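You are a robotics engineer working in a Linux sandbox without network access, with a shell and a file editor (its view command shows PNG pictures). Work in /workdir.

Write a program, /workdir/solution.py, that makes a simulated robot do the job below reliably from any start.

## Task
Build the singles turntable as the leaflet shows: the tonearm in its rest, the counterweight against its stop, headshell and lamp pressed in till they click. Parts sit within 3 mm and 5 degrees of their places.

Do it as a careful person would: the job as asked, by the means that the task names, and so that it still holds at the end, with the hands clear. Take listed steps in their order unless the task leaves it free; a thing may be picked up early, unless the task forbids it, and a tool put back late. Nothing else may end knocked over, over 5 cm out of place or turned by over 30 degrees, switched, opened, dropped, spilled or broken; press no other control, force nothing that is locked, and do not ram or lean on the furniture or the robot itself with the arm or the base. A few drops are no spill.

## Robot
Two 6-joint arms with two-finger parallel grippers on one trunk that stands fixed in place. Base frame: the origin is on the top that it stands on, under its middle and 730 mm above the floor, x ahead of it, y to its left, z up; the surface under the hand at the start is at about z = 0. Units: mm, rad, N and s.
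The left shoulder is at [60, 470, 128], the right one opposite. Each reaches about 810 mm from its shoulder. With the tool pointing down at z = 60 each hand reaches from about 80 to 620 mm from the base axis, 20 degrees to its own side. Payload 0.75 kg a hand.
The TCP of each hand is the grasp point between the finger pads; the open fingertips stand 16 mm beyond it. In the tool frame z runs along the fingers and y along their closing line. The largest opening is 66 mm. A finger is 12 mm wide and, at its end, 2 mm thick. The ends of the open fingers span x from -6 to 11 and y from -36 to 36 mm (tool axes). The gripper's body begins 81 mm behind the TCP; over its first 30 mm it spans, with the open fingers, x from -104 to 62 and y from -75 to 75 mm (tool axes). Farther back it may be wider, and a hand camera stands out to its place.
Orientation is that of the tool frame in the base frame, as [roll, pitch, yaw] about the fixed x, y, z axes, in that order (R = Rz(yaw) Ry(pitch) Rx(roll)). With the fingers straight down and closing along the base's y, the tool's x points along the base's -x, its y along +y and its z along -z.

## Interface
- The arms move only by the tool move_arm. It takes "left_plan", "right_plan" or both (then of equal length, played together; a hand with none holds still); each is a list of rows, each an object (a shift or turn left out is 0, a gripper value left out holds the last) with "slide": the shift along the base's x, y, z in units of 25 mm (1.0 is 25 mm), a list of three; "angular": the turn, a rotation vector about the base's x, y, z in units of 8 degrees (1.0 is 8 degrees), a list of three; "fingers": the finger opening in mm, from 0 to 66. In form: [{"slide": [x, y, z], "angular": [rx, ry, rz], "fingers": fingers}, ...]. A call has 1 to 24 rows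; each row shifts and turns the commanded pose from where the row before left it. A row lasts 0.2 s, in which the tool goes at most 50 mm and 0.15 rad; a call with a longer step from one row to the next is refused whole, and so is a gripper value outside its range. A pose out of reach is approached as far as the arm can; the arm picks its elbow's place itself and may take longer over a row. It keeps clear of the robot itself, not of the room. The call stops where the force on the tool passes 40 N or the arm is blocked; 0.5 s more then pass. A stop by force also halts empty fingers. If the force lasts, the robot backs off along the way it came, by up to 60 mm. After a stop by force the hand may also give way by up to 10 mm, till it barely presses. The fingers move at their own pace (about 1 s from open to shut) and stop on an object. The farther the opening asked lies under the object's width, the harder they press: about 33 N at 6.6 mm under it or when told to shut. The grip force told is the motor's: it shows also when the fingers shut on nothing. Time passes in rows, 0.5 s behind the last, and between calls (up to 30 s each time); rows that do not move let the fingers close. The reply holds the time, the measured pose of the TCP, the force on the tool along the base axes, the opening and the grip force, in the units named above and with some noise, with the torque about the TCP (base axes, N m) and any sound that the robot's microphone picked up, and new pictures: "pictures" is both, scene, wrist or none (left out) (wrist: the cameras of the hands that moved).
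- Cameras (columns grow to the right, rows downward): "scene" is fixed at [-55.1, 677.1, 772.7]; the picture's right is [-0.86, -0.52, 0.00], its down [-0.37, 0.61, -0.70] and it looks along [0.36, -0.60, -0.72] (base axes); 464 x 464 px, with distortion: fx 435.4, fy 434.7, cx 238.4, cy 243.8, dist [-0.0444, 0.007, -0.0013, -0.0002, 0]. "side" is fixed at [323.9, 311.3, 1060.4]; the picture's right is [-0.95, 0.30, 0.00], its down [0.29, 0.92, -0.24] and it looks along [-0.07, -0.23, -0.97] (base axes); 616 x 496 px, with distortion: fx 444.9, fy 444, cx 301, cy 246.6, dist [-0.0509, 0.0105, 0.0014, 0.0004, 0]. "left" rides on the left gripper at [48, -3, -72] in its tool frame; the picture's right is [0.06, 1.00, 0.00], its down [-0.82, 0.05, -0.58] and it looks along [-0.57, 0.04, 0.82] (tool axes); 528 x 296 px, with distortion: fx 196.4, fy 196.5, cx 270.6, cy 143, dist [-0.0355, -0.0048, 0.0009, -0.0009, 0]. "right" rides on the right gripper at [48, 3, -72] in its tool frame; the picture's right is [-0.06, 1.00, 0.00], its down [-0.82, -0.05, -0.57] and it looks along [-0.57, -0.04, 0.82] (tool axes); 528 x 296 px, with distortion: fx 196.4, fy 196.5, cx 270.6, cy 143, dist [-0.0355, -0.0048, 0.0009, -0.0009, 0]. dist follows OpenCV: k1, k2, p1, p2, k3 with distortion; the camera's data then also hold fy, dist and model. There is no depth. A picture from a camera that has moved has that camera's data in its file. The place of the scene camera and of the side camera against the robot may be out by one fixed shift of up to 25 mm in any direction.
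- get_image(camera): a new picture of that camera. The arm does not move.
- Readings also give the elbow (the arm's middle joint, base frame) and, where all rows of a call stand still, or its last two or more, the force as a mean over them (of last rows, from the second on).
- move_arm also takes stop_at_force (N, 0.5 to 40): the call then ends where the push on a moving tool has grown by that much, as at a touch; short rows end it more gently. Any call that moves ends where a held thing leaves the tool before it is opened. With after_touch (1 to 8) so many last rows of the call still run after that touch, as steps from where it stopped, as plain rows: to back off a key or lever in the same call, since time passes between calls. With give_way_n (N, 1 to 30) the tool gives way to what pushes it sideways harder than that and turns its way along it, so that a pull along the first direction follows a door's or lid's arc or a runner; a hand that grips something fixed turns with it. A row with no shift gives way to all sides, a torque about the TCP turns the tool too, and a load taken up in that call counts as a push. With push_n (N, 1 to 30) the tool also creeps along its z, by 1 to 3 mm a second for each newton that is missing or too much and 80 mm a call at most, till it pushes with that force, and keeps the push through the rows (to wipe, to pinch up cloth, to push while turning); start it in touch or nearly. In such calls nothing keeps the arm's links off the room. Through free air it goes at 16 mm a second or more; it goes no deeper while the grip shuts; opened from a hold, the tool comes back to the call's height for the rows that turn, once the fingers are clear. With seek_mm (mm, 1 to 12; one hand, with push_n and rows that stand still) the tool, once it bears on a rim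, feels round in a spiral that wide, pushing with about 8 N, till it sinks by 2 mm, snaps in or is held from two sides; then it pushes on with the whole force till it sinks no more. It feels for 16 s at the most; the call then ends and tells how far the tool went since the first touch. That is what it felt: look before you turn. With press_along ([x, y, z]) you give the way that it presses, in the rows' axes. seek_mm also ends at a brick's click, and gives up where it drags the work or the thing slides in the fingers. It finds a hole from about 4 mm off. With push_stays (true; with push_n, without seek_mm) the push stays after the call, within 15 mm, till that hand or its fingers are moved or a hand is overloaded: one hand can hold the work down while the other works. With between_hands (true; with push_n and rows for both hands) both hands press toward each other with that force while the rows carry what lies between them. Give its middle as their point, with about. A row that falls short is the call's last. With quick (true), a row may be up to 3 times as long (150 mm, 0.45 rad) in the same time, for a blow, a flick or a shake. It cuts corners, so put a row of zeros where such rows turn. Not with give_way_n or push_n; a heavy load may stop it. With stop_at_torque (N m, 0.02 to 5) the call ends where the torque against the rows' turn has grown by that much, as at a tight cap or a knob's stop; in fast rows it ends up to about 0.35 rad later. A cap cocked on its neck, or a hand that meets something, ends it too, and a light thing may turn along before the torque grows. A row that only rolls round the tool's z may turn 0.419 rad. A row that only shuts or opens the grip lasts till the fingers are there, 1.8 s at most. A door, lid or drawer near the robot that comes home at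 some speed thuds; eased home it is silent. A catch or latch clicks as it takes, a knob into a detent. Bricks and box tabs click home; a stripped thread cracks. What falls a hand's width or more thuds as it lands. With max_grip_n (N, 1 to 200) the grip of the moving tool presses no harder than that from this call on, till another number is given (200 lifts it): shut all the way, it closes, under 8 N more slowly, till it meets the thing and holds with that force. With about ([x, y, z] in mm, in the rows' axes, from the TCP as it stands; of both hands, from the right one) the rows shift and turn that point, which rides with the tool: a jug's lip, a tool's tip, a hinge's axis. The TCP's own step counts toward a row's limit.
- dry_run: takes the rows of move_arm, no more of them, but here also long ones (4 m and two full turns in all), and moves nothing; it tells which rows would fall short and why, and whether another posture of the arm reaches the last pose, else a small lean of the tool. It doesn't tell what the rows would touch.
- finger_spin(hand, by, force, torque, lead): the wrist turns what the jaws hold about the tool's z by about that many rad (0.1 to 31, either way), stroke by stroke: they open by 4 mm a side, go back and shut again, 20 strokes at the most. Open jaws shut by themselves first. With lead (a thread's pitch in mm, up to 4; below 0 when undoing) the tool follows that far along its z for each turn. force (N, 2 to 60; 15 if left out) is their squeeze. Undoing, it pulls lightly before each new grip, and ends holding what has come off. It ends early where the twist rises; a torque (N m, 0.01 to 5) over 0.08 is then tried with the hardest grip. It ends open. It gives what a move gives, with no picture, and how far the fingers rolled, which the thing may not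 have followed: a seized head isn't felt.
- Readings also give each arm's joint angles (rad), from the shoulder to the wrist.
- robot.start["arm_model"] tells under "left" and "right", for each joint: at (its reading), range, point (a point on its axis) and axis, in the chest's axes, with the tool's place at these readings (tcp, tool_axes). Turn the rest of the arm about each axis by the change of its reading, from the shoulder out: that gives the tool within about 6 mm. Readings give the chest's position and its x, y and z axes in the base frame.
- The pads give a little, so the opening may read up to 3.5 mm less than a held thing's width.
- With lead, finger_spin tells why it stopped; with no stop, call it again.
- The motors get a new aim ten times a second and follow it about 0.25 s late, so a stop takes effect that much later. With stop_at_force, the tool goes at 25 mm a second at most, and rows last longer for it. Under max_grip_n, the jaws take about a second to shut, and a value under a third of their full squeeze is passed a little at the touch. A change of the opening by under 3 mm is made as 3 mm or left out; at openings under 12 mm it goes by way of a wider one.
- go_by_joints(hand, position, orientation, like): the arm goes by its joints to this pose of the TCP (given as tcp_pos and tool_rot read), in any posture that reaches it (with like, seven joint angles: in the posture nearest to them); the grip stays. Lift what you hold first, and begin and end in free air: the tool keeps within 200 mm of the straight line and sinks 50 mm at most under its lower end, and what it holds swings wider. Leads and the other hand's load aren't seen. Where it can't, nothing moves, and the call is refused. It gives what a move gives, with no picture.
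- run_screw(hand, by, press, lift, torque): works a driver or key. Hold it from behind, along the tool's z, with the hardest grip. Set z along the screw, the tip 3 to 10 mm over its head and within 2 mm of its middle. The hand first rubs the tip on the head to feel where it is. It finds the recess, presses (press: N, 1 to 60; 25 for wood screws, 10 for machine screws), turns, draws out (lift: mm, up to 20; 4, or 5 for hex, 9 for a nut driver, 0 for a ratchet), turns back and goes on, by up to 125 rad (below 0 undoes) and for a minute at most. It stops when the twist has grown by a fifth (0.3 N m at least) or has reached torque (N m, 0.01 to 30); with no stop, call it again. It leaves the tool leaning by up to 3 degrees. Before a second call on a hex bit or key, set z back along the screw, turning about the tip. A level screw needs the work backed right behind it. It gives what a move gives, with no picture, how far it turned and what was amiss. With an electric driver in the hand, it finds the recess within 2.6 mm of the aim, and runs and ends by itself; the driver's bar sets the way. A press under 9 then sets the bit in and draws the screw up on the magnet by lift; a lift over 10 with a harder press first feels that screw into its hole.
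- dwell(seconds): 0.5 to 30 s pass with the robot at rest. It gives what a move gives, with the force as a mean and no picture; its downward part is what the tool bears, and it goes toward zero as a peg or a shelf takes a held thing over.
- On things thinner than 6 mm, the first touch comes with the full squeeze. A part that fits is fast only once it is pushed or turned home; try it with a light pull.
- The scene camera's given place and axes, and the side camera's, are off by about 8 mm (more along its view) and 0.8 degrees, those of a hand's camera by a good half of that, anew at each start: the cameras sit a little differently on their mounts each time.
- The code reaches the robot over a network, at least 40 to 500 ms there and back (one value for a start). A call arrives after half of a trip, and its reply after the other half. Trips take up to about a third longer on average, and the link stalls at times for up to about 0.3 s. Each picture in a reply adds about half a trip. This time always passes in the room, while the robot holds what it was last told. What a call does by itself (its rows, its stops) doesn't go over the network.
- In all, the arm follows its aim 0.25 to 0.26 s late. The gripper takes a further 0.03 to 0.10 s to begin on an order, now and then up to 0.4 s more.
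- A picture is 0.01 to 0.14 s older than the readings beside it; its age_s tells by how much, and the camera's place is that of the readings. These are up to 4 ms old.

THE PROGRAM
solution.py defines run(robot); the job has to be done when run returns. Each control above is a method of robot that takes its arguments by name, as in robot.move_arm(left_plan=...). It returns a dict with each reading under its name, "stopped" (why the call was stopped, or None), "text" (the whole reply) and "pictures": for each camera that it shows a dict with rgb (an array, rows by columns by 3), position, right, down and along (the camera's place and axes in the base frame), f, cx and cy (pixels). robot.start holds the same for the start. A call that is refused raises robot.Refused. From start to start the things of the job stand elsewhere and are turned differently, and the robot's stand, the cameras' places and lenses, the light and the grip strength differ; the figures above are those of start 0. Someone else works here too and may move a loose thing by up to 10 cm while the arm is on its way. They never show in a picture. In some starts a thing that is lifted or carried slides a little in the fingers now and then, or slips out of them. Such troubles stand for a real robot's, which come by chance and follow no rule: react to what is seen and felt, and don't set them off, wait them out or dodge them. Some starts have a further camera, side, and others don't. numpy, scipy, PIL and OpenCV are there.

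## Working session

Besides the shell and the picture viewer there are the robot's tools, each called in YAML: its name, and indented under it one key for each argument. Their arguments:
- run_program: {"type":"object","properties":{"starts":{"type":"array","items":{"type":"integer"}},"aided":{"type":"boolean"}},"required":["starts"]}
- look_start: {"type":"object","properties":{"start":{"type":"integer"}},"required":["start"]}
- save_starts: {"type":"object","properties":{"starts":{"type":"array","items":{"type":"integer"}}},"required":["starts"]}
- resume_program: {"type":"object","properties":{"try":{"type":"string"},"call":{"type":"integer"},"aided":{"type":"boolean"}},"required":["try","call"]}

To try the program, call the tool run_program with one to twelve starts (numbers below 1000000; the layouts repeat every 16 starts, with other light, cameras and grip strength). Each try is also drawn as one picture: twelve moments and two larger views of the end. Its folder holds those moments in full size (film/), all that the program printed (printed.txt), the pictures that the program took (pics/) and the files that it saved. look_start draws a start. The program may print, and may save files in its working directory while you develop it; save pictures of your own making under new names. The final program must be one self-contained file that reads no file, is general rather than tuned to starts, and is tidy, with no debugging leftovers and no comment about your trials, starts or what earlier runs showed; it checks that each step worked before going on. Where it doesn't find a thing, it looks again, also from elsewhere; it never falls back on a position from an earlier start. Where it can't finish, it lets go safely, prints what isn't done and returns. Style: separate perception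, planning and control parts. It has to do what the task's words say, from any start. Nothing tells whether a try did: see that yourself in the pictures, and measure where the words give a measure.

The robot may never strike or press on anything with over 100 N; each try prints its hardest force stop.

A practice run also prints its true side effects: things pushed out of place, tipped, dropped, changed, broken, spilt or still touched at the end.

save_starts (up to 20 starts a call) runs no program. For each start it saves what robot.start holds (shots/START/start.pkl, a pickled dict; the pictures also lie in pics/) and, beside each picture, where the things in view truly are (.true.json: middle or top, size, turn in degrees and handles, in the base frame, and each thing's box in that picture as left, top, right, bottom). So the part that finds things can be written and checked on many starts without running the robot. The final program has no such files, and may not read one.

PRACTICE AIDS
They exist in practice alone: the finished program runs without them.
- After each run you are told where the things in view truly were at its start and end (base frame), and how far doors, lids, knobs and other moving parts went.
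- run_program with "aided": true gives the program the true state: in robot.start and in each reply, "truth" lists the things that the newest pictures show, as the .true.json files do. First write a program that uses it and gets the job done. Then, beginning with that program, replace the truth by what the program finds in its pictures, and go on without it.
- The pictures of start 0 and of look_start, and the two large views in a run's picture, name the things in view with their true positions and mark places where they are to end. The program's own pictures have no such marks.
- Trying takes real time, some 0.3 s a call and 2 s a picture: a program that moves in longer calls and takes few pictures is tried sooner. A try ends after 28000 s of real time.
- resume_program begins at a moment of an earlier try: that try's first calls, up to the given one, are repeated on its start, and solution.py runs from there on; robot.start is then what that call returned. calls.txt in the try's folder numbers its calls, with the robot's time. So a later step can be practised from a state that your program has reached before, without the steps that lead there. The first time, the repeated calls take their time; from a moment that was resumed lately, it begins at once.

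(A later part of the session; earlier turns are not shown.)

```bash
cd /workdir; cat > dev/n.sh <<'EOF'
#!/bin/bash
# dev/n.sh run from to [grep -v pattern]
awk -v a=${2:-0} -v b=${3:-99999} '$1>=a && $1<=b' runs/$1/notes.txt | grep -v -E "${4:-^$}" | sed -E 's/ +/ /g; s/\[ /[/g; s/; the commanded pose is now the measured one//' | cut -c1-${W:-170}
EOF
chmod +x dev/n.sh; dev/n.sh 017_start2 23 999 '=look|=sight|locate|=track'
```

```text
 24 fit hub (85s)
 29 =sits hub False aside 181.5 short -21.6 tilt 0.2 hub at [440.9 -88.8 39.2] tilt 0.2 true-est [1.1 -3.2 -0.2] tilt 0 yaw 60.0 
 29 take hub (121s)
 29 =choose_grip hub <right w50 d8 lean0 op66 c0.5> 
 29 grasp hub (122s)
 35 =home_in right 0.87 
 36 =grasp hub [2.1 0. 41.8] gap 48.3 
 37 >> row 9 (right hand): the held thing left the tool 
 39 UNABLE take hub : the hub has slipped out of the fingers
 39 UNABLE fit hub : the hub has slipped out of the fingers
 39 fit hub (142s)
 48 =sits hub False aside 186.6 short -25.6 tilt 54.1 hub at [430.8 -114.7 25.5] tilt 54.1 true-est [0.2 -3.3 0.5] tilt 54 yaw 54.0 
 48 take hub (165s)
 48 =choose_grip hub <right w50 d11 lean31 op66 c2.9> 
 48 grasp hub (168s)
 55 =home_in right 0.78 6s
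 56 =grasp hub [19.1 0. 42.2] gap 48.3 
 57 >> row 8 (right hand): the held thing left the tool 
 59 UNABLE take hub : the hub has slipped out of the fingers
 59 UNABLE fit hub : the hub has slipped out of the fingers
 59 fit hub (194s)
 68 =sits hub False aside 173.9 short -12.5 tilt 90.4 hub at [418.4 -121.8 24.5] tilt 90.4 true-est [0.6 -3.2 0.5] tilt 90 yaw -173.0 
 68 take hub (222s)
 68 =choose_grip hub <right w6.6 d4 lean42 op25 c4.3> 
 68 grasp hub (226s)
 75 =home_in right 0.46 
 76 =grasp hub [-43.1 0. 40. ] gap 5.6 
 78 =take hub hub at [417.4 -121.1 66.2] tilt 89.0 true-est [0.6 -3.9 -0.2] tilt 88 yaw -176.0 
 78 =make_ready hub <right w6.6 d4 lean49 op25 c5.6> 
 78 present hub (251s)
 86 =home_in right 0.76 12s
 86 =present hub aside 0.5 short 28.9 tilt 0.1 
 86 insert hub right (278s)
 88 =press right 4N aside 1.4 short 1.4 tilt 0.5 F[-4.0, -4.5, -0.9] gap 5.9 8s
 89 =insert hub right aside 1.4 short 0.9 tilt 1.3 
 89 release hub (288s)
 92 =release hub 76/74 aside 0.3 short -0.1 tilt 0.5 
 92 =sits hub True aside 0.3 short -0.1 tilt 0.5 hub at [278.9 -7.8 60.7] tilt 0.5 true-est [1.1 -2.2 0.3] tilt 0 yaw 22.0 
 92 fit platter (294s)
 98 =sits platter False aside 304.5 short -54.9 tilt 0.2 platter at [151.4 269. 12.8] tilt 0.3 true-est [3.6 1. -0.8] tilt 0 yaw -92.0 
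 98 take platter (318s)
 98 =choose_grip platter <left w40.3 d11 lean0 op58 c0.0> 
 98 grasp platter (322s)
 105 =home_in left 0.85 
 106 =grasp platter [1.6 0. 29.3] gap 39.5 
 108 =take platter platter at [151.1 271. 54.3] tilt 1.0 true-est [2.9 -1. -0.3] tilt 1 yaw -92.0 
 108 =make_ready platter <left w40.3 d11 lean1 op58 c1.0> 
 108 present platter (346s)
 116 =home_in left 1.16 13s
 116 =present platter aside 0.3 short 40.2 tilt 0.1 
 116 insert platter left (377s)
 118 =press left 4N aside 1.8 short 0.1 tilt 1.2 F[2.0, -3.6, 0.3] gap 39.5 11s
 119 =insert platter left aside 2.2 short -0.1 tilt 0.7 
 119 release platter (388s)
 122 =release platter 72/283 aside 1.0 short -0.9 tilt 0.7 
 122 =sits platter True aside 1.0 short -0.9 tilt 0.7 platter at [278.2 -7.6 65.8] tilt 0.5 true-est [1.8 -1.4 0.2] tilt 0 yaw -74.0 
 122 fit adapter (394s)
 130 =sits adapter False aside 224.2 short -78.0 tilt 175.1 adapter at [319.5 -228.1 7.8] tilt 175.5 true-est [-0.5 -1.9 0.2] tilt 180 yaw -167.0 
 130 take adapter (421s)
 130 =choose_grip adapter <right w37 d11 lean10 op55 c0.4> 32s
 130 grasp adapter (453s)
 138 =home_in right 1.09 
 139 =grasp adapter [1.2 0. 4.1] gap 36.4 
 141 =take adapter adapter at [319.3 -227.9 50.7] tilt 176.6 true-est [0.7 -1.1 -0.7] tilt 180 yaw -167.0 
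 141 hand_over adapter (501s)
 144 grasp adapter (521s)
 151 =home_in left 0.52 
 152 =grasp adapter [1.1 0. 16. ] gap 36.8 
 155 =hand_over adapter adapter at [341.1 8.3 195.5] tilt 86.1 true-est [0.9 -3.3 -0.5] tilt 85 yaw -6.0 
 155 =make_ready adapter <left w37 d11 lean1 op55 c3.0> 56s
 155 present adapter (551s)
 166 =home_in left 0.83 12s
 166 =present adapter aside 0.8 short 22.4 tilt 0.3 
 166 insert adapter left (602s)
 168 =press left 4N aside 0.3 short 0.9 tilt 0.5 F[1.0, -2.1, 0.2] gap 36.4 10s
 169 =insert adapter left aside 0.4 short 1.0 tilt 0.5 
 169 release adapter (614s)
 172 =release adapter 78/55 aside 0.2 short 0.4 tilt 0.1 
 172 =sits adapter True aside 0.2 short 0.4 tilt 0.1 adapter at [277.9 -8. 87.6] tilt 0.2 true-est [1.1 -2. -1.6] tilt 0 yaw -28.0 
 172 fit tonearm (622s)
 178 =sits tonearm False aside 317.4 short -45.0 tilt 0.3 tonearm at [324.5 -463.9 45. ] tilt 0.4 true-est [-0.5 -1.1 0. ] tilt 90 yaw -84.0 
 178 take tonearm (642s)
 178 =choose_grip tonearm <right w25.8 d4 lean0 op44 c0.0> 
 178 grasp tonearm (642s)
 185 =home_in right 0.77 
 186 =grasp tonearm [2. 0. 24.5] gap 25.2 
 188 =take tonearm tonearm at [324.5 -463.2 89.4] tilt 0.7 true-est [0.5 -1.8 -0.4] tilt 90 yaw -83.0 
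 188 =make_ready tonearm <right w25.8 d4 lean0 op44 c0.0> 
 188 present tonearm (662s)
 195 =home_in right 1.01 14s
 195 =present tonearm aside 0.5 short 21.2 tilt 0.1 
 195 insert tonearm right (688s)
 197 =press right 4N aside 0.8 short 1.1 tilt 0.3 F[-1.4, -1.6, 0.5] gap 25.2 11s
 200 =press right 9N aside 0.3 short 1.3 tilt 0.5 F[-1.0, -3.2, -0.7] gap 25.2 9s
 201 =insert tonearm right aside 0.6 short 2.3 tilt 0.8 
 201 release tonearm (711s)
 204 =release tonearm 75/96 aside 0.2 short 1.2 tilt 0.2 
 204 =sits tonearm True aside 0.2 short 1.2 tilt 0.2 tonearm at [306. -152.3 91.4] tilt 0.2 true-est [2. -2.7 -0.4] tilt 90 yaw -90.0 
 204 fit weight (718s)
 209 =sits weight False aside 247.9 short -7.9 tilt 5.9 weight at [369.4 -388.5 32.3] tilt 91.1 true-est [-0.4 -2.5 -0.3] tilt 90 yaw -84.0 
 209 take weight (732s)
 209 =choose_grip weight <right w31.5 d4 lean0 op50 c0.0> 
 209 grasp weight (733s)
 216 =home_in right 0.95 
 217 =grasp weight [1.3 0. 2.1] gap 29.7 
 219 =take weight weight at [369. -386.7 75.9] tilt 92.3 true-est [-1. -2.3 -0.9] tilt 89 yaw -84.0 
 219 =make_ready weight <right w31.5 d4 lean2 op50 c0.0> 
 219 present weight (750s)
 226 =home_in right 0.70 8s
 226 =present weight aside 0.7 short 31.3 tilt 0.3 
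 226 insert weight right (768s)
 228 =press right 4N aside 2.0 short 1.0 tilt 0.9 F[0.6, -0.4, -2.3] gap 28.3 13s
 231 =press right 6N aside 1.6 short 1.3 tilt 1.3 F[0.3, 0.7, -1.5] gap 28.3 10s
 234 =press right 10N aside 1.2 short 1.2 tilt 2.1 F[-0.7, 0.7, -2.1] gap 28.3 10s
 235 =insert weight right aside 1.0 short 1.3 tilt 1.3 
 235 release weight (807s)
 238 =release weight 72/52 aside 0.2 short 1.4 tilt 0.1 
 238 =sits weight True aside 0.2 short 1.4 tilt 0.1 weight at [375. -152.5 102.2] tilt 89.7 true-est [1. -2.5 -2.2] tilt 89 yaw -91.0 
 238 fit headshell (813s)
 242 =sits headshell False aside 257.9 short -25.0 tilt 2.2 headshell at [227.8 -404.2 35.9] tilt 1.3 true-est [0.2 -0.8 -0.9] tilt 90 yaw -84.0 
 242 take headshell (823s)
 242 =choose_grip headshell <right w18 d8 lean0 op36 c0.0> 
 242 grasp headshell (823s)
 250 =home_in right 0.26 
 251 =grasp headshell [-25.6 0. 5.1] gap 16.4 
 253 =take headshell headshell at [227.3 -404. 80.7] tilt 0.4 true-est [0.7 -1. -0.7] tilt 90 yaw -84.0 
 253 =make_ready headshell <right w18 d8 lean1 op36 c0.1> 
 253 present headshell (843s)
 258 =home_in right 0.35 
 258 =present headshell aside 0.3 short 12.5 tilt 0.3 
 258 insert headshell right (858s)
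 260 =press right 4N aside 0.8 short 0.1 tilt 0.8 F[-1.9, -4.1, -1.9] gap 16.4 8s
 263 =press right 12N aside 0.9 short 0.5 tilt 2.6 F[-2.9, -3.1, -1.1] gap 16.4 10s
 265 >> heard: snap
 266 =press right 20N aside 1.2 short -2.3 tilt 4.7 F[0.0, -1.8, -0.5] gap 16.4 11s
 267 =insert headshell right aside 0.9 short -1.3 tilt 2.9 
 267 release headshell (893s)
 270 =release headshell 83/55 aside 0.5 short 0.1 tilt 0.1 
 270 =sits headshell True aside 0.5 short 0.1 tilt 0.1 headshell at [202.5 -152.4 99. ] tilt 0.6 true-est [2.5 -3.6 -2. ] tilt 90 yaw -90.0 
 270 fit lamp (900s)
 275 =sits lamp False aside 248.7 short -31.2 tilt 92.0 lamp at [267.4 -311.7 24.3] tilt 91.9 true-est [0.6 -2.3 -0.3] tilt 90 yaw -73.0 
 275 take lamp (912s)
 275 =choose_grip lamp <right w14 d13 lean30 op32 c3.0> 9s
 275 grasp lamp (922s)
 281 =home_in right 0.66 
 282 =grasp lamp [-25.7 0. 27.4] gap 13.6 
 284 =take lamp lamp at [265.7 -313.4 70.2] tilt 89.7 true-est [3.3 -1.6 -2.2] tilt 90 yaw -73.0 
 284 =make_ready lamp <right w14 d13 lean60 op32 c10.0> 
 284 present lamp (946s)
 293 =home_in right 0.87 17s
 293 =present lamp aside 0.6 short 14.6 tilt 0.1 
 293 insert lamp right (979s)
 295 =press right 4N aside 0.6 short 14.4 tilt 0.1 F[0.1, -0.9, 0.2] gap 13.6 9s
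 296 >> row 1 (right hand): it sank and bears again, or is held from two sides the right tool went since the first touch: [-0.7, -0.8, -8.0]
 297 =seek right 8N aside 0.4 short 6.3 tilt 1.3 F[0.3, -1.4, 0.1] gap 13.6 14s
 300 =press right 12N aside 1.0 short 6.0 tilt 1.4 F[-1.6, -3.0, 3.3] gap 13.6 11s
 303 =press right 20N aside 1.3 short 3.9 tilt 3.3 F[-1.1, -2.3, 1.7] gap 14.0 13s
 305 >> row 11 (right hand): the force on the tool passed its limit at 40 N (the readings are from after the stop) heard: snap | stops so far: 1, the hardest at 40 N
 306 >> stops so far: 1, the hardest at 40 N
 306 =press right 30N aside 3.8 short -7.7 tilt 4.5 F[0.8, -0.5, -0.8] gap 13.6 11s
 308 >> stops so far: 1, the hardest at 40 N
 308 UNABLE insert lamp right : the lamp has not gone onto its seat
 308 UNABLE fit lamp : the lamp has not gone onto its seat
 308 fit lamp (1056s)
 308 hand_over lamp (1057s)
 308 UNABLE hand_over lamp : no clear way for the arm
 308 UNABLE make_ready lamp : no clear way for the arm
 308 UNABLE fit lamp : no clear way for the arm
 308 put_down lamp (1057s)
 308 UNABLE put_down lamp : there is no room to put the lamp down
 308 fit lamp (1058s)
 308 hand_over lamp (1059s)
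 308 UNABLE hand_over lamp : no clear way for the arm
 308 UNABLE make_ready lamp : no clear way for the arm
 308 UNABLE fit lamp : no clear way for the arm
 308 put_down lamp (1059s)
 308 UNABLE put_down lamp : there is no room to put the lamp down
 308 fit lamp (1060s)
 308 hand_over lamp (1061s)
 308 UNABLE hand_over lamp : no clear way for the arm
 308 UNABLE make_ready lamp : no clear way for the arm
 308 UNABLE fit lamp : no clear way for the arm
 308 put_down lamp (1062s)
 308 UNABLE put_down lamp : there is no room to put the lamp down
 308 fit lamp (1063s)
 308 hand_over lamp (1064s)
 308 UNABLE hand_over lamp : no clear way for the arm
 308 UNABLE make_ready lamp : no clear way for the arm
 308 UNABLE fit lamp : no clear way for the arm
 308 put_down lamp (1064s)
 308 UNABLE put_down lamp : there is no room to put the lamp down
 308 fit lamp (1065s)
 308 hand_over lamp (1066s)
 308 UNABLE hand_over lamp : no clear way for the arm
 308 UNABLE make_ready lamp : no clear way for the arm
 308 UNABLE fit lamp : no clear way for the arm
 308 put_down lamp (1067s)
 308 UNABLE put_down lamp : there is no room to put the lamp down
 309 >> row 11 (right hand): the held thing left the tool heard: pop | stops so far: 1, the hardest at 40 N
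 310 >> stops so far: 1, the hardest at 40 N
 311 >> stops so far: 1, the hardest at 40 N
```

```bash
cd /workdir && ls -la . src dev runs | head -120 && wc -l src/*.py
```

```text
.:
total 156
drwxr-xr-x  8 agent agent   4096 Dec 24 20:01 .
drwxr-xr-x 22 root  root    4096 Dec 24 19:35 ..
drwxr-xr-x  3 agent agent   4096 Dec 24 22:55 dev
drwxr-xr-x  2 agent agent   4096 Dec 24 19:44 pics
drwxr-xr-x 32 agent agent   4096 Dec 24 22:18 runs
drwxr-xr-x 18 agent agent   4096 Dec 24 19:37 shots
-rw-r--r--  1 agent agent 116576 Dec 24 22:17 solution.py
drwxr-xr-x  2 agent agent   4096 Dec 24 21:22 src
drwxr-xr-x  3 agent agent   4096 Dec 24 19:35 start0
-rw-r--r--  1 agent agent    404 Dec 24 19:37 tab.py

dev:
total 256
drwxr-xr-x 3 agent agent 4096 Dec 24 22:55 .
drwxr-xr-x 8 agent agent 4096 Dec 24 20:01 ..
-rw-r--r-- 1 agent agent 3849 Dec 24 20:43 ba.py
-rw-r--r-- 1 agent agent 1652 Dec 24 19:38 base.py
-rw-r--r-- 1 agent agent  952 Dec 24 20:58 build.py
-rw-r--r-- 1 agent agent    3 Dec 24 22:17 cfg.json
-rw-r--r-- 1 agent agent 3221 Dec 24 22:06 core.py
-rw-r--r-- 1 agent agent 1691 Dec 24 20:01 ctl0.py
-rw-r--r-- 1 agent agent  612 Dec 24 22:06 dimfit.py
-rw-r--r-- 1 agent agent 3202 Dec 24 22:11 dims.json
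-rw-r--r-- 1 agent agent 3172 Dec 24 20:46 dims0.json
-rw-r--r-- 1 agent agent  805 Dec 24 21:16 e_grip.py
-rw-r--r-- 1 agent agent  842 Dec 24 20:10 e_joint.py
-rw-r--r-- 1 agent agent  930 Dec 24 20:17 e_joint2.py
-rw-r--r-- 1 agent agent 1631 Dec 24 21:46 e_lag.py
-rw-r--r-- 1 agent agent 2134 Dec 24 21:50 e_lag2.py
-rw-r--r-- 1 agent agent 1988 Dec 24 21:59 e_lag3.py
-rw-r--r-- 1 agent agent 1987 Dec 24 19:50 fing.py
-rw-r--r-- 1 agent agent  581 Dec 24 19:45 fric.py
drwxr-xr-x 2 agent agent 4096 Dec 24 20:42 gt
-rw-r--r-- 1 agent agent 3143 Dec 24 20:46 gt.py
-rw-r--r-- 1 agent agent  944 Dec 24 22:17 hooks.py
-rw-r--r-- 1 agent agent  844 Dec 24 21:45 j1.py
-rw-r--r-- 1 agent agent  388 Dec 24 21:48 j2.py
-rw-r--r-- 1 agent agent 1140 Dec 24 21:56 j3.py
-rw-r--r-- 1 agent agent 1641 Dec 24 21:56 j4.py
-rw-r--r-- 1 agent agent  388 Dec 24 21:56 j5.py
-rw-r--r-- 1 agent agent 1552 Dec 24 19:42 kin0.py
-rw-r--r-- 1 agent agent  522 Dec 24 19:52 m1.pkl
-rw-r--r-- 1 agent agent  705 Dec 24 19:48 model0.py
-rw-r--r-- 1 agent agent  729 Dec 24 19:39 mont.py
-rwxr-xr-x 1 agent agent  247 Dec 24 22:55 n.sh
-rw-r--r-- 1 agent agent  849 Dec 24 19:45 ortho.py
-rw-r--r-- 1 agent agent 1146 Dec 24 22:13 p1.py
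-rw-r--r-- 1 agent agent 1278 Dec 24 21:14 p2.py
-rw-r--r-- 1 agent agent 4263 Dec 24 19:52 pmodel.py
-rw-r--r-- 1 agent agent  550 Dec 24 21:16 rec.py
-rw-r--r-- 1 agent agent  760 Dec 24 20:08 s1.py
-rw-r--r-- 1 agent agent  737 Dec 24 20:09 s2.py
-rw-r--r-- 1 agent agent  674 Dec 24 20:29 s3.py
-rw-r--r-- 1 agent agent  549 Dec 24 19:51 t1.py
-rw-r--r-- 1 agent agent  994 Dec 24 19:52 t2.py
-rw-r--r-- 1 agent agent 1380 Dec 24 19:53 t3.py
-rw-r--r-- 1 agent agent  812 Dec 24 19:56 t4.py
-rw-r--r-- 1 agent agent  605 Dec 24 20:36 t5.py
-rw-r--r-- 1 agent agent 1695 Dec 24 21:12 t6.py
-rw-r--r-- 1 agent agent 1317 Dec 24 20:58 t7.py
-rw-r--r-- 1 agent agent 2989 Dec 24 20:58 tones.json
-rw-r--r-- 1 agent agent 1790 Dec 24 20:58 tones.py
-rw-r--r-- 1 agent agent 6163 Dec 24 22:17 trace.py
-rw-r--r-- 1 agent agent  371 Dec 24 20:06 v1.py
-rw-r--r-- 1 agent agent  235 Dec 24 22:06 v10.py
-rw-r--r-- 1 agent agent  397 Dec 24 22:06 v11.py
-rw-r--r-- 1 agent agent  582 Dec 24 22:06 v12.py
-rw-r--r-- 1 agent agent  353 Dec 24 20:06 v2.py
-rw-r--r-- 1 agent agent  419 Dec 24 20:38 v3.py
-rw-r--r-- 1 agent agent  435 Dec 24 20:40 v4.py
-rw-r--r-- 1 agent agent  227 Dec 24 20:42 v5.py
-rw-r--r-- 1 agent agent  995 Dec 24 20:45 v6.py
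-rw-r--r-- 1 agent agent  259 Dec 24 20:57 v7.py
-rw-r--r-- 1 agent agent  693 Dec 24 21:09 v8.py
-rw-r--r-- 1 agent agent 1409 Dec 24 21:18 v9.py

runs:
total 128
drwxr-xr-x 32 agent agent 4096 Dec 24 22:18 .
drwxr-xr-x  8 agent agent 4096 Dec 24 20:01 ..
drwxr-xr-x  3 agent agent 4096 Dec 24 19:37 002_start1
drwxr-xr-x  4 agent agent 4096 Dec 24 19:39 003_start0
drwxr-xr-x  4 agent agent 4096 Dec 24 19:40 004_start1
drwxr-xr-x  4 agent agent 4096 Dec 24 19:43 005_start1
drwxr-xr-x  4 agent agent 4096 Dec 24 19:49 006_start1
drwxr-xr-x  4 agent agent 4096 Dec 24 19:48 006_start2
drwxr-xr-x  4 agent agent 4096 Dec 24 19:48 006_start3
drwxr-xr-x  4 agent agent 4096 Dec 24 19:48 006_start4
drwxr-xr-x  4 agent agent 4096 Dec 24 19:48 006_start5
drwxr-xr-x  4 agent agent 4096 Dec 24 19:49 006_start6
drwxr-xr-x  4 agent agent 4096 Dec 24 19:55 007_start1
drwxr-xr-x  4 agent agent 4096 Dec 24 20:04 008_start10
drwxr-xr-x  4 agent agent 4096 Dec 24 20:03 008_start14
drwxr-xr-x  4 agent agent 4096 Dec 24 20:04 008_start15
drwxr-xr-x  4 agent agent 4096 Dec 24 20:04 008_start2
drwxr-xr-x  4 agent agent 4096 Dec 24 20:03 008_start3
drwxr-xr-x  4 agent agent 4096 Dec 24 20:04 008_start4
drwxr-xr-x  4 agent agent 4096 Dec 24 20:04 008_start7
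drwxr-xr-x  4 agent agent 4096 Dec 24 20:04 008_start9
drwxr-xr-x  4 agent agent 4096 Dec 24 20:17 009_start4
drwxr-xr-x  4 agent agent 4096 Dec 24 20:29 010_start4
drwxr-xr-x  4 agent agent 4096 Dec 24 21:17 011_start2
drwxr-xr-x  4 agent agent 4096 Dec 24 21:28 012_start4
drwxr-xr-x  4 agent agent 4096 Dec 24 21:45 013_start4
drwxr-xr-x  4 agent agent 4096 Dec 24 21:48 014_start4
drwxr-xr-x  4 agent agent 4096 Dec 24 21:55 015_start4
drwxr-xr-x  4 agent agent 4096 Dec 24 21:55 015_start5
drwxr-xr-x  4 agent agent 4096 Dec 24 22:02 016_start4
drwxr-xr-x  4 agent agent 4096 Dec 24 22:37 017_start2
drwxr-xr-x  4 agent agent 4096 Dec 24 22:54 017_start4

src:
total 136
drwxr-xr-x 2 agent agent  4096 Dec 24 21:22 .
drwxr-xr-x 8 agent agent  4096 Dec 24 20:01 ..
-rw-r--r-- 1 agent agent   565 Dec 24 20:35 00_head.py
-rw-r--r-- 1 agent agent 13450 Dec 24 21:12 10_geometry.py
    18 src/00_head.py
   306 src/10_geometry.py
    68 src/15_linkage.py
   151 src/20_models.py
   201 src/30_camera.py
   274 src/35_world.py
   270 src/40_find.py
   445 src/50_plan.py
   204 src/60_control.py
   314 src/70_job.py
  2251 total
```

```bash
cd /workdir && cat src/70_job.py
```

```text
# ======================================================================================
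# The job
# ======================================================================================

class Scout:
    """Takes the hand cameras to where they are needed, and keeps the estimate true."""

    def __init__(self, motion):
        self.motion, self.arms, self.world = motion, motion.arms, motion.world

    def look(self, hand, without=()):
        self.motion.check_load(hand)
        for name in self.world.children(hand):
            self.world.loosen(name, 0.25)
        return observe(self.world, self.arms.view(hand), without)

    def sweep(self):
        """Pictures of the whole work area from above; one with the fingers half shut shows where each camera sits."""
        views = []
        for hand, side in (("right", -1), ("left", 1)):
            for y, tilt, opening in ((540, 0, WIDEST), (380, 0, 25), (220, 0, WIDEST), (115, 15, WIDEST)):
                tool = Pose(pointing(-90 * side, tilt), (290, side * y, 260))
                self.motion.travel(hand, self.arms.linkages[hand].solve(tool))
                if abs(self.arms.gap(hand) - opening) > 5:
                    self.arms.fingers(hand, opening)
                views.append(self.arms.view(hand))
                self.world.add_view(views[-1])
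        self.world.fit(views, sum(FINGER_NAMES.values(), []), FAR[1:])
        return views

    def survey(self):
        """Find the things from above. Of one that is seen only dimly, the likeliest spot is noted."""
        world, views = self.world, self.sweep()
        for name in ("plinth", "board", "leaflet", "platter", "hub", "adapter", "lamp"):
            if name in world.parent:
                continue
            found = sight(world, name, views, rounds=FAR if name in UPRIGHT else FAR[1:] if name == "platter" else NEAR)
            if found and found[0].sound:
                world.adopt(found[0].world)
                if name == "board":
                    for part, cradle in CRADLES.items():
                        world.put(part, world.pose("board") @ cradle, TUMBLING, share=0.4)
                    world.fit(views, list(CRADLES))
            elif found:
                self.motion.lost[name] = found[0].world.centre(name)

    def look_at(self, target, distance, without=(), earlier=(), hands=HANDS):
        """A view of a spot, from another side than some earlier views; None where no idle hand gets there."""
        eyes = [self.world.camera(view).t for view in earlier]
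        options = {hand: Planner(self.world, hand).viewpoint(target, self.arms.angles(hand), distance, eyes, without)
                   for hand in hands}
        hand = min(options, key=lambda hand: options[hand][1])
        if options[hand][0] is None:
            return None
        self.motion.travel(hand, options[hand][0])
        if self.arms.gap(hand) < 45:
            self.arms.fingers(hand, WIDEST)
        self.support = self.look(hand, without)
        return self.world.views[-1]

    def look_around(self, target, without=(), distance=70):
        first = self.look_at(target, distance, without)
        second = first and self.look_at(target, distance, without, [first], [first.hand])
        return [view for view in (first, second) if view]

    def locate(self, name):
        """Find a thing's pose from close by. Where it is not at its last place, search ever further from there."""
        world = self.world
        last = world.centre(name) if name in world.parent else self.motion.lost.get(name, np.array([300, -200, 0]))
        if self._examine(name, last):
            return
        if not world.children(name):
            world.forget(name)
        spots = sorted(SEARCH_SPOTS, key=lambda spot: np.linalg.norm(spot[:2] - last[:2]))
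        for first in range(0, len(spots), 3):
            world.drop_views()
            views = [view for view in (self.look_at(spot, 170, [name]) for spot in spots[first:first + 3]) if view]
            found = views and sight(world, name, views)
            if found and found[0].promising and self._examine(name, found[0].world.centre(name)):
                return
        raise Unable(f"the {name} is nowhere to be seen")

    def _examine(self, name, spot):
        """Look for a thing at a spot and, if it seems to be nearby, there; tell whether it was found."""
        world = self.world
        for _ in range(3):
            world.drop_views()
            views = self.look_around(np.r_[spot[:2], np.clip(spot[2], 10, 110)], [name], 200 if name in UPRIGHT else 70)
            found = views and sight(world, name, views, spot, 140, FAR if name in UPRIGHT else NEAR)
            if not found or not found[0].promising:
                return False
            spot, last = found[0].world.centre(name), spot
            if np.linalg.norm((spot - last)[:2]) < 30:
                if found[0].sound:
                    world.adopt(found[0].world)
                return found[0].sound
        return False


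class Job:
    """The steps of the leaflet, each checked before the next."""

    TRIES = 6

    def __init__(self, robot):
        self.arms = Arms(robot)
        self.world = World(self.arms.linkages, self.arms.mounts)
        self.motion = Motion(self.arms, self.world)
        self.scout = Scout(self.motion)
        self.seated, self.pressed, self.failures = [], set(), dict.fromkeys(PARTS, 0)

    def holder(self, name):
        return self.world.parent.get(name) if self.world.parent.get(name) in HANDS else None

    def way(self, name):
        return self.world.pose(PARTS[name].mate).R @ PARTS[name].way

    def misfit(self, name):
        return PARTS[name].misfit(self.world.pose(PARTS[name].mate), self.motion.pose(name))

    def back_off(self, hand):
        self.motion.slide(hand, backed(self.motion.tool(hand), STANDOFF))

    # ---- taking

    def grasp(self, name, stance):
        """Close in on a part by sight and shut the fingers on it. Returns its pose in the tool's frame."""
        motion, arms, hand, grip = self.motion, self.arms, stance.hand, stance.grip
        planned = stance.tool
        for standoff in (STANDOFF, 22):
            motion.move(hand, backed(stance.tool, standoff))
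            if abs(arms.gap(hand) - stance.opening) > 2:
                arms.fingers(hand, stance.opening)
            support = self.scout.look(hand)[name]
            pose = motion.pose(name) if self.holder(name) else as_it_rests(name, motion.pose(name))
            stance.tool = nearest_tool([pose @ turn_ for turn_ in PARTS[name].alike], grip.held, stance.tool)
            change = np.linalg.norm((planned.step_to(stance.tool) * [1, 1, 1, 30, 30, 30]))
            if support.denies or change > (25 if self.holder(name) else 10):
                raise Unable(f"the {name} is no longer where it was")
        motion.home_in(hand, stance.tool, stance.tool.R[:, 2], grip.pads, 1.2)
        arms.fingers(hand, 0)
        if not grip.least < arms.gap(hand) < grip.width + 3:
            arms.fingers(hand, stance.opening)
            self.back_off(hand)
            raise Unable(f"the fingers have not got hold of the {name}")
        motion.grips[hand] = grip
        return grip.held.moved((motion.tool(hand).inv(stance.tool(grip.spot)) - grip.spot) * [1, 0, 1])

    def check_hold(self, name, hand):
        if self.scout.look(hand)[name].denies:
            self.failures[name] += 1
            raise Unable(f"the {name} does not lie in the fingers as it should")

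    def take(self, name):
        stance = choose_grip(self.world, name)
        if not stance:
            raise Unable(f"the {name} lies where no hand can take it")
        held = self.grasp(name, stance)
        self.world.drop_views()
        self.world.put(name, held, SLIPPING, stance.hand, 0.4)
        self.motion.slide(stance.hand, self.motion.tool(stance.hand).moved(45 * Z))
        self.check_hold(name, stance.hand)

    def hand_over(self, name, handover):
        giver, taker = handover.giving.hand, handover.taking.hand
        self.motion.travel(giver, self.world.angles_for(giver, handover.giving.tool))
        self.world.drop_views()
        self.check_hold(name, giver)
        self.world.doubt(self.world.views[-1], spread(4, 1))
        held = self.grasp(name, handover.taking)
        self.arms.fingers(giver, handover.giving.opening)
        self.world.put(name, held, SLIPPING, taker, 0.4)
        self.back_off(giver)
        self.check_hold(name, taker)

    def make_ready(self, name):
        """Pass a held part from hand to hand till one can seat it. Returns that hand's stance at the seat."""
        for passes in range(4):
            hand = self.holder(name)
            grip = self.motion.grips[hand].holding(self.world.mean[name])
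            stance = Planner(self.world, hand, leeway=1.5).leaving(name, grip, 40)
            if stance and (stance.cost < Relay.COST + 5 or passes):
                return stance
            handover = Relay(self.world, name, hand).plan(grip, stance.cost - 3 if stance else 40)
            if not handover and stance:
                return stance
            handover = handover or Relay(self.world, name, hand, to_seat=False).plan(grip, 40)
            if not handover:
                break
            self.hand_over(name, handover)
        self.failures[name] += 1
        raise Unable(f"the {name} cannot be seated as it is held")

    # ---- seating

    def present(self, name, stance):
        """Bring a held part, by sight, in line with its seat and just short of its mate."""
        world, motion, part, hand = self.world, self.motion, PARTS[name], stance.hand

        def before(distance):
            stance.tool = nearest_tool(part.seats(world.pose(part.mate)), world.mean[name], stance.tool)
            return stance.tool.moved(-(part.depth + distance) * self.way(name))

        world.drop_views()
        for distance in (18, 9, 9, 9):
            aimed = before(distance)
            motion.move(hand, aimed)
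            support = self.scout.look(hand)
            for thing in (name, "plinth", part.mate):
                if support[thing].denies and (thing != "hub" or thing == name):
                    raise Unable(f"the {thing} is not where it was thought to be")
            if distance < 18 and np.linalg.norm(aimed.step_to(before(distance)) * [1, 1, 1, 30, 30, 30]) < 2:
                break
        motion.home_in(hand, before(2), self.way(name), world.mean[name](part.guides), 0.7)

    def insert(self, name, hand):
        """Push a presented part home. If it does not enter, draw it back."""
        arms, part, way, clicks = self.arms, PARTS[name], self.way(name), self.arms.clicks
        start = self.motion.tool(hand)
        arms.press(hand, way, 4, part.depth + 4)
        if not part.has_entered(self.misfit(name)):
            arms.seek(hand, way, 8)
        for force in part.forces + (None,):
            self.world.loosen("plinth", 0.1)
            self.world.loosen(name, 0.3)
            self.scout.look(hand)
            misfit = self.misfit(name)
            if not part.has_entered(misfit):
                drawn = self.motion.tool(hand).moved(-way * ((self.motion.tool(hand).t - start.t) @ way + 8))
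                self.motion.slide(hand, drawn, Motion.SLOW)
                raise Unable(f"the {name} has not gone onto its seat")
            if not force or (arms.clicks > clicks if part.clicks else misfit.short < 1):
                break
            arms.press(hand, self.way(name), force, misfit.short + 8)
        if arms.clicks > clicks or not force:
            self.pressed.add(name)

    def settle(self, name, pose):
        """From now on, take a part to be on its seat, give or take its slack."""
        part = PARTS[name]
        seat = part.nearest_seat(self.world.pose(part.mate), pose)
        self.world.put(name, self.world.pose("plinth").inv @ seat, part.slack, "plinth", 0.7)

    def release(self, name, stance):
        pose = self.motion.pose(name)
        self.arms.fingers(stance.hand, stance.opening)
        self.world.drop_views()
        self.settle(name, pose)
        self.back_off(stance.hand)
        return self.scout.look(stance.hand)[name]

    def sits(self, name):
        return self.misfit(name).none and (name in self.pressed or not PARTS[name].clicks)

    def fit(self, name):
        """One try at a step of the leaflet, from wherever the part is."""
        if not self.holder(name):
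            if "plinth" not in self.world.parent or self.failures[name]:
                self.scout.locate("plinth")
            self.scout.locate(name)
            if self.sits(name):
                self.settle(name, self.world.pose(name))
                return
            self.take(name)
        stance = self.make_ready(name)
        self.present(name, stance)
        self.insert(name, stance.hand)
        if self.release(name, stance).weak or not self.sits(name):
            raise Unable(f"the {name} does not seem to sit right")

    def put_down(self, name):
        hand = self.holder(name)
        stance = Planner(self.world, hand).parking(name, self.motion.grips[hand].holding(self.world.mean[name]))
        if not stance:
            raise Unable(f"there is no room to put the {name} down")
        self.motion.move(hand, stance.tool.moved(20 * Z))
        self.arms.press(hand, -Z, 3, 30)
        pose = self.motion.pose(name)
        self.arms.fingers(hand, stance.opening)
        self.world.put(name, pose, TUMBLING)
        self.back_off(hand)

    # ---- the whole

    def attempt(self, step, *arguments):
        try:
            step(*arguments)
            return True
        except Unable as trouble:
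            print(f"Trouble: {trouble}.")
            return False

    def assemble(self):
        for name, part in PARTS.items():
            while name not in self.seated and self.failures[name] < self.TRIES and part.mate in ["plinth"] + self.seated:
                if self.attempt(self.fit, name):
                    self.seated.append(name)
                    continue
                self.failures[name] += 1
                if self.holder(name) and self.failures[name] >= 2:
                    self.attempt(self.put_down, name)

    def build(self):
        if not self.world.parent:
            self.scout.survey()
        self.assemble()
        for hand in HANDS:
            self.attempt(self.motion.go_home, hand)
        undone = [name for name in PARTS if name not in self.seated]
        print("Not done: " + ", ".join(undone) + "." if undone else "The turntable is built.")


def run(robot):
    Job(robot).build()
```

```bash
cd /workdir && cat src/60_control.py
```

```text
# ======================================================================================
# Control
# ======================================================================================

class Arms:
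    """Both arms. Their joints are soft and stick, so each joint is aimed ahead of where it is to go."""

    # How far each joint trails its aim: at least, and per mm of the hand's lever about it.
    SAG = np.array([[0, 6.8, 0, 0, 0, 0], [0, -0.061, -0.025, -0.05, -0.05, 0]]) / 1000
    FRICTION = np.array([[3, 6.4, 8.5, 3, 4.6, 2.6], [0, 0.026, 0, 0, 0, 0]]) / 1000

    def __init__(self, robot):
        self.robot, start = robot, robot.start
        chest = Pose(np.transpose(start["chest axes"]), start["chest position"])
        self.linkages = {hand: Linkage(start["arm_model"][hand], chest) for hand in HANDS}
        self.clicks, self.aims, self.ways = 0, {}, {}
        self.learnt = {hand: np.zeros((3, 6)) for hand in HANDS}
        self._read(start)
        self.mounts = {hand: self.told[hand].inv @ Picture(start["pictures"][hand]).told for hand in HANDS}
        for hand in HANDS:
            self.relax(hand)

    def _read(self, reply):
        self.reply, self.postures, self.told = reply, {}, {}
        self.clicks += any(sound in str(reply.get("heard")) for sound in ("snap", "click"))
        for hand, linkage in self.linkages.items():
            self.told[hand] = Pose(Rotation.from_euler("xyz", reply[f"{hand}_tool_rot"]).as_matrix(),
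                                   reply[f"{hand}_tcp_pos"])
            rough = linkage.angles(reply[f"{hand}_joint angles"])
            fine = linkage.solve(self.told[hand], rough)
            angles = fine if fine is not None and np.abs(fine - rough).max() < 0.05 else rough
            self.postures[hand] = Posture(angles, reply[f"{hand}_finger_gap"])

    def angles(self, hand):
        return self.postures[hand].angles

    def gap(self, hand):
        return self.postures[hand].gap

    def view(self, hand):
        return View(hand, Picture(self.robot.get_image(camera=hand)["pictures"][hand]), self.postures)

    def _lead(self, hand, angles, ways):
        """How far ahead each joint is aimed when it moves the given way: 1, -1, or 0 for rest."""
        points, axes, tool = self.linkages[hand].chain(angles)
        lever = np.cross(tool(-110 * Z) - points, axes)[:, 2]
        friction = self.FRICTION[0] + self.FRICTION[1] * np.abs(lever)
        return self.SAG[0] + self.SAG[1] * lever + ways * friction + self.learnt[hand][ways, range(6)]

    def relax(self, hand):
        """Aim an arm so that it rests where it is. This ends any push and makes its aim known again."""
        self.ways[hand] = np.zeros(6, int)
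        self.aims[hand] = self.angles(hand) + self._lead(hand, self.angles(hand), self.ways[hand])
        pose = self.linkages[hand].pose(self.aims[hand])
        try:
            self._read(self.robot.go_by_joints(hand=hand, position=pose.t.tolist(),
                                               orientation=Rotation.from_matrix(pose.R).as_euler("xyz").tolist(),
                                               like=list(self.reply[f"{hand}_joint angles"])))
        except self.robot.Refused:
            self.aims[hand] = self.angles(hand)

    def _play(self, hand, rows, **options):
        """Play rows, and tell why they stopped early, if they did."""
        for first in range(0, len(rows), 24):
            try:
                self._read(self.robot.move_arm(**{f"{hand}_plan": rows[first:first + 24]}, **options))
                stopped = self.reply["stopped"]
            except self.robot.Refused as refusal:
                stopped = str(refusal)
            if stopped:
                self.relax(hand)
                return stopped
        return None

    def _rows(self, hand, start, end, stride, eased=False):
        """Rows that take the aim from one posture to another, joint by joint in step."""
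        for count in itertools.count(1):
            shares = np.r_[:count, count - np.array([0.5, 0.2, 0] if eased else [0])] / count
            poses = [self.linkages[hand].pose(start + share * (end - start)) for share in shares]
            steps = np.array([a.step_to(b) for a, b in zip(poses, poses[1:])])
            if np.linalg.norm(steps.reshape(-1, 2, 3) / [[stride], [stride / 260]], axis=2).max() < 1:
                return [{"slide": (step[:3] / 25).tolist(), "angular": (np.degrees(step[3:]) / 8).tolist()}
                        for step in steps]

    def follow(self, hand, stops, stride, learn=False):
        """Pass through some postures by so many mm a row, and tell why the arm stopped early, if it did.

        Before a joint turns round, its aim crosses the friction band. With learn, the final miss corrects later aims.
        """
        last, ways, aim, rows = self.angles(hand), self.ways[hand], self.aims[hand], []
        for index, stop in enumerate(stops):
            onward = np.where(np.abs(stop - last) > 0.0015, np.sign(stop - last), ways).astype(int)
            if (onward != ways).any():
                ready = aim + 0.85 * (self._lead(hand, last, onward) - self._lead(hand, last, ways))
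                rows += self._rows(hand, aim, ready, 20)
                aim = ready
            end = stop + self._lead(hand, stop, onward)
            rows += self._rows(hand, aim, end, stride, index == len(stops) - 1)
            last, ways, aim = stop, onward, end
        self.aims[hand], self.ways[hand] = aim, ways
        stopped = self._play(hand, rows)
        if learn and not stopped:
            self.learnt[hand][ways, range(6)] += 0.6 * np.clip(last - self.angles(hand), -0.008, 0.008)
        elif stride > 25:
            self.learnt[hand] *= 0.5
        return stopped

    def fingers(self, hand, opening):
        self._play(hand, [{"fingers": float(opening)}, {}])

    def press(self, hand, way, force, reach):
        """Creep along a way, for about so many mm at most, till the tool pushes with the force."""
        if not self._play(hand, [{}] * min(7 + int(reach / 3), 24), push_n=force, press_along=way.tolist()):
            self.relax(hand)

    def seek(self, hand, way, force):
        """Feel round for a hole, and press into it."""
        if not self._play(hand, [{}], push_n=force, press_along=way.tolist(), seek_mm=4):
            self.relax(hand)


class Motion:
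    """Moves the hands among the things, in the coordinates of the estimate."""

    BRISK, STEADY, SLOW = 30, 12, 4     # mm a row

    def __init__(self, arms, world):
        self.arms, self.world = arms, world
        self.grips, self.lost = {}, {}

    def tool(self, hand):
        return self.world.tool(hand, self.arms.angles(hand))

    def pose(self, name):
        """Where a thing is now, held or not."""
        parent = self.world.parent[name]
        return self.tool(parent) @ self.world.mean[name] if parent in HANDS else self.world.pose(name)

    def planner(self, hand):
        return Planner(self.world, hand, self.arms.postures[OTHER[hand]])

    def check_load(self, hand):
        """Give up on a held part if the fingers have shut behind it."""
        for name in self.world.children(hand):
            if self.arms.gap(hand) < self.grips[hand].least:
                self.lost[name] = self.pose(name)(SHAPES[name].centre)
                self.world.forget(name)
                raise Unable(f"the {name} has slipped out of the fingers")

    def _follow(self, hand, stops, stride, learn=False):
        stopped = self.arms.follow(hand, stops, stride, learn)
        if stopped and self.world.children(hand):
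            self.arms.fingers(hand, 0)
        self.check_load(hand)
        if stopped:
            raise Unable(f"the {hand} arm was stopped on its way ({stopped})")

    def travel(self, hand, goal):
        """Take an arm through free air to a posture; an idle other arm first goes home."""
        if not self.world.children(OTHER[hand]):
            self.go_home(OTHER[hand])
        self._travel(hand, goal)

    def go_home(self, hand):
        if np.abs(self.arms.angles(hand) - home(self.world, hand)).max() > 0.1:
            self._travel(hand, home(self.world, hand))

    def _travel(self, hand, goal):
        if goal is None:
            raise Unable("a pose is out of reach")
        self._follow(hand, self.planner(hand).route(self.arms.angles(hand), goal, self.arms.gap(hand)), self.BRISK)
        if np.abs(self.arms.angles(hand) - goal).max() > 0.08:
            raise Unable(f"the {hand} arm has not got to where it was sent")

    def _line(self, hand, start, end):
        """The postures along a straight line, without the first."""
        count = 1 + int(np.linalg.norm(end.t - start.t) / 18)
        stops = [self.world.angles_for(hand, start.toward(end, (step + 1) / count), self.arms.angles(hand))
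                 for step in range(count)]
        if any(stop is None for stop in stops):
            raise Unable("a pose is out of reach")
        return stops

    def slide(self, hand, tool, stride=STEADY):
        """Move a hand in a straight line."""
        self._follow(hand, self._line(hand, self.tool(hand), tool), stride)

    def move(self, hand, tool):
        """Move a hand straight to a pose that is near, and else by a planned way."""
        step = self.tool(hand).step_to(tool)
        if np.linalg.norm(step[:3]) < STANDOFF and np.linalg.norm(step[3:]) < 0.15:
            self.slide(hand, tool)
        else:
            self.travel(hand, self.world.angles_for(hand, tool))

    def home_in(self, hand, tool, way, points, tolerance):
        """Bring a hand slowly along a way to a pose, again and again till some points of it miss by little."""
        before, counted = tool.moved(-7 * way), np.eye(3) - 0.5 * np.outer(way, way)
        for attempt in range(5):
            self._follow(hand, self._line(hand, self.tool(hand), before) + self._line(hand, before, tool), self.SLOW, True)
            miss = np.linalg.norm((self.tool(hand)(points) - tool(points)) @ counted, axis=1).max()
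            if miss < tolerance * (1 + attempt / 4):
                break
        return miss
```

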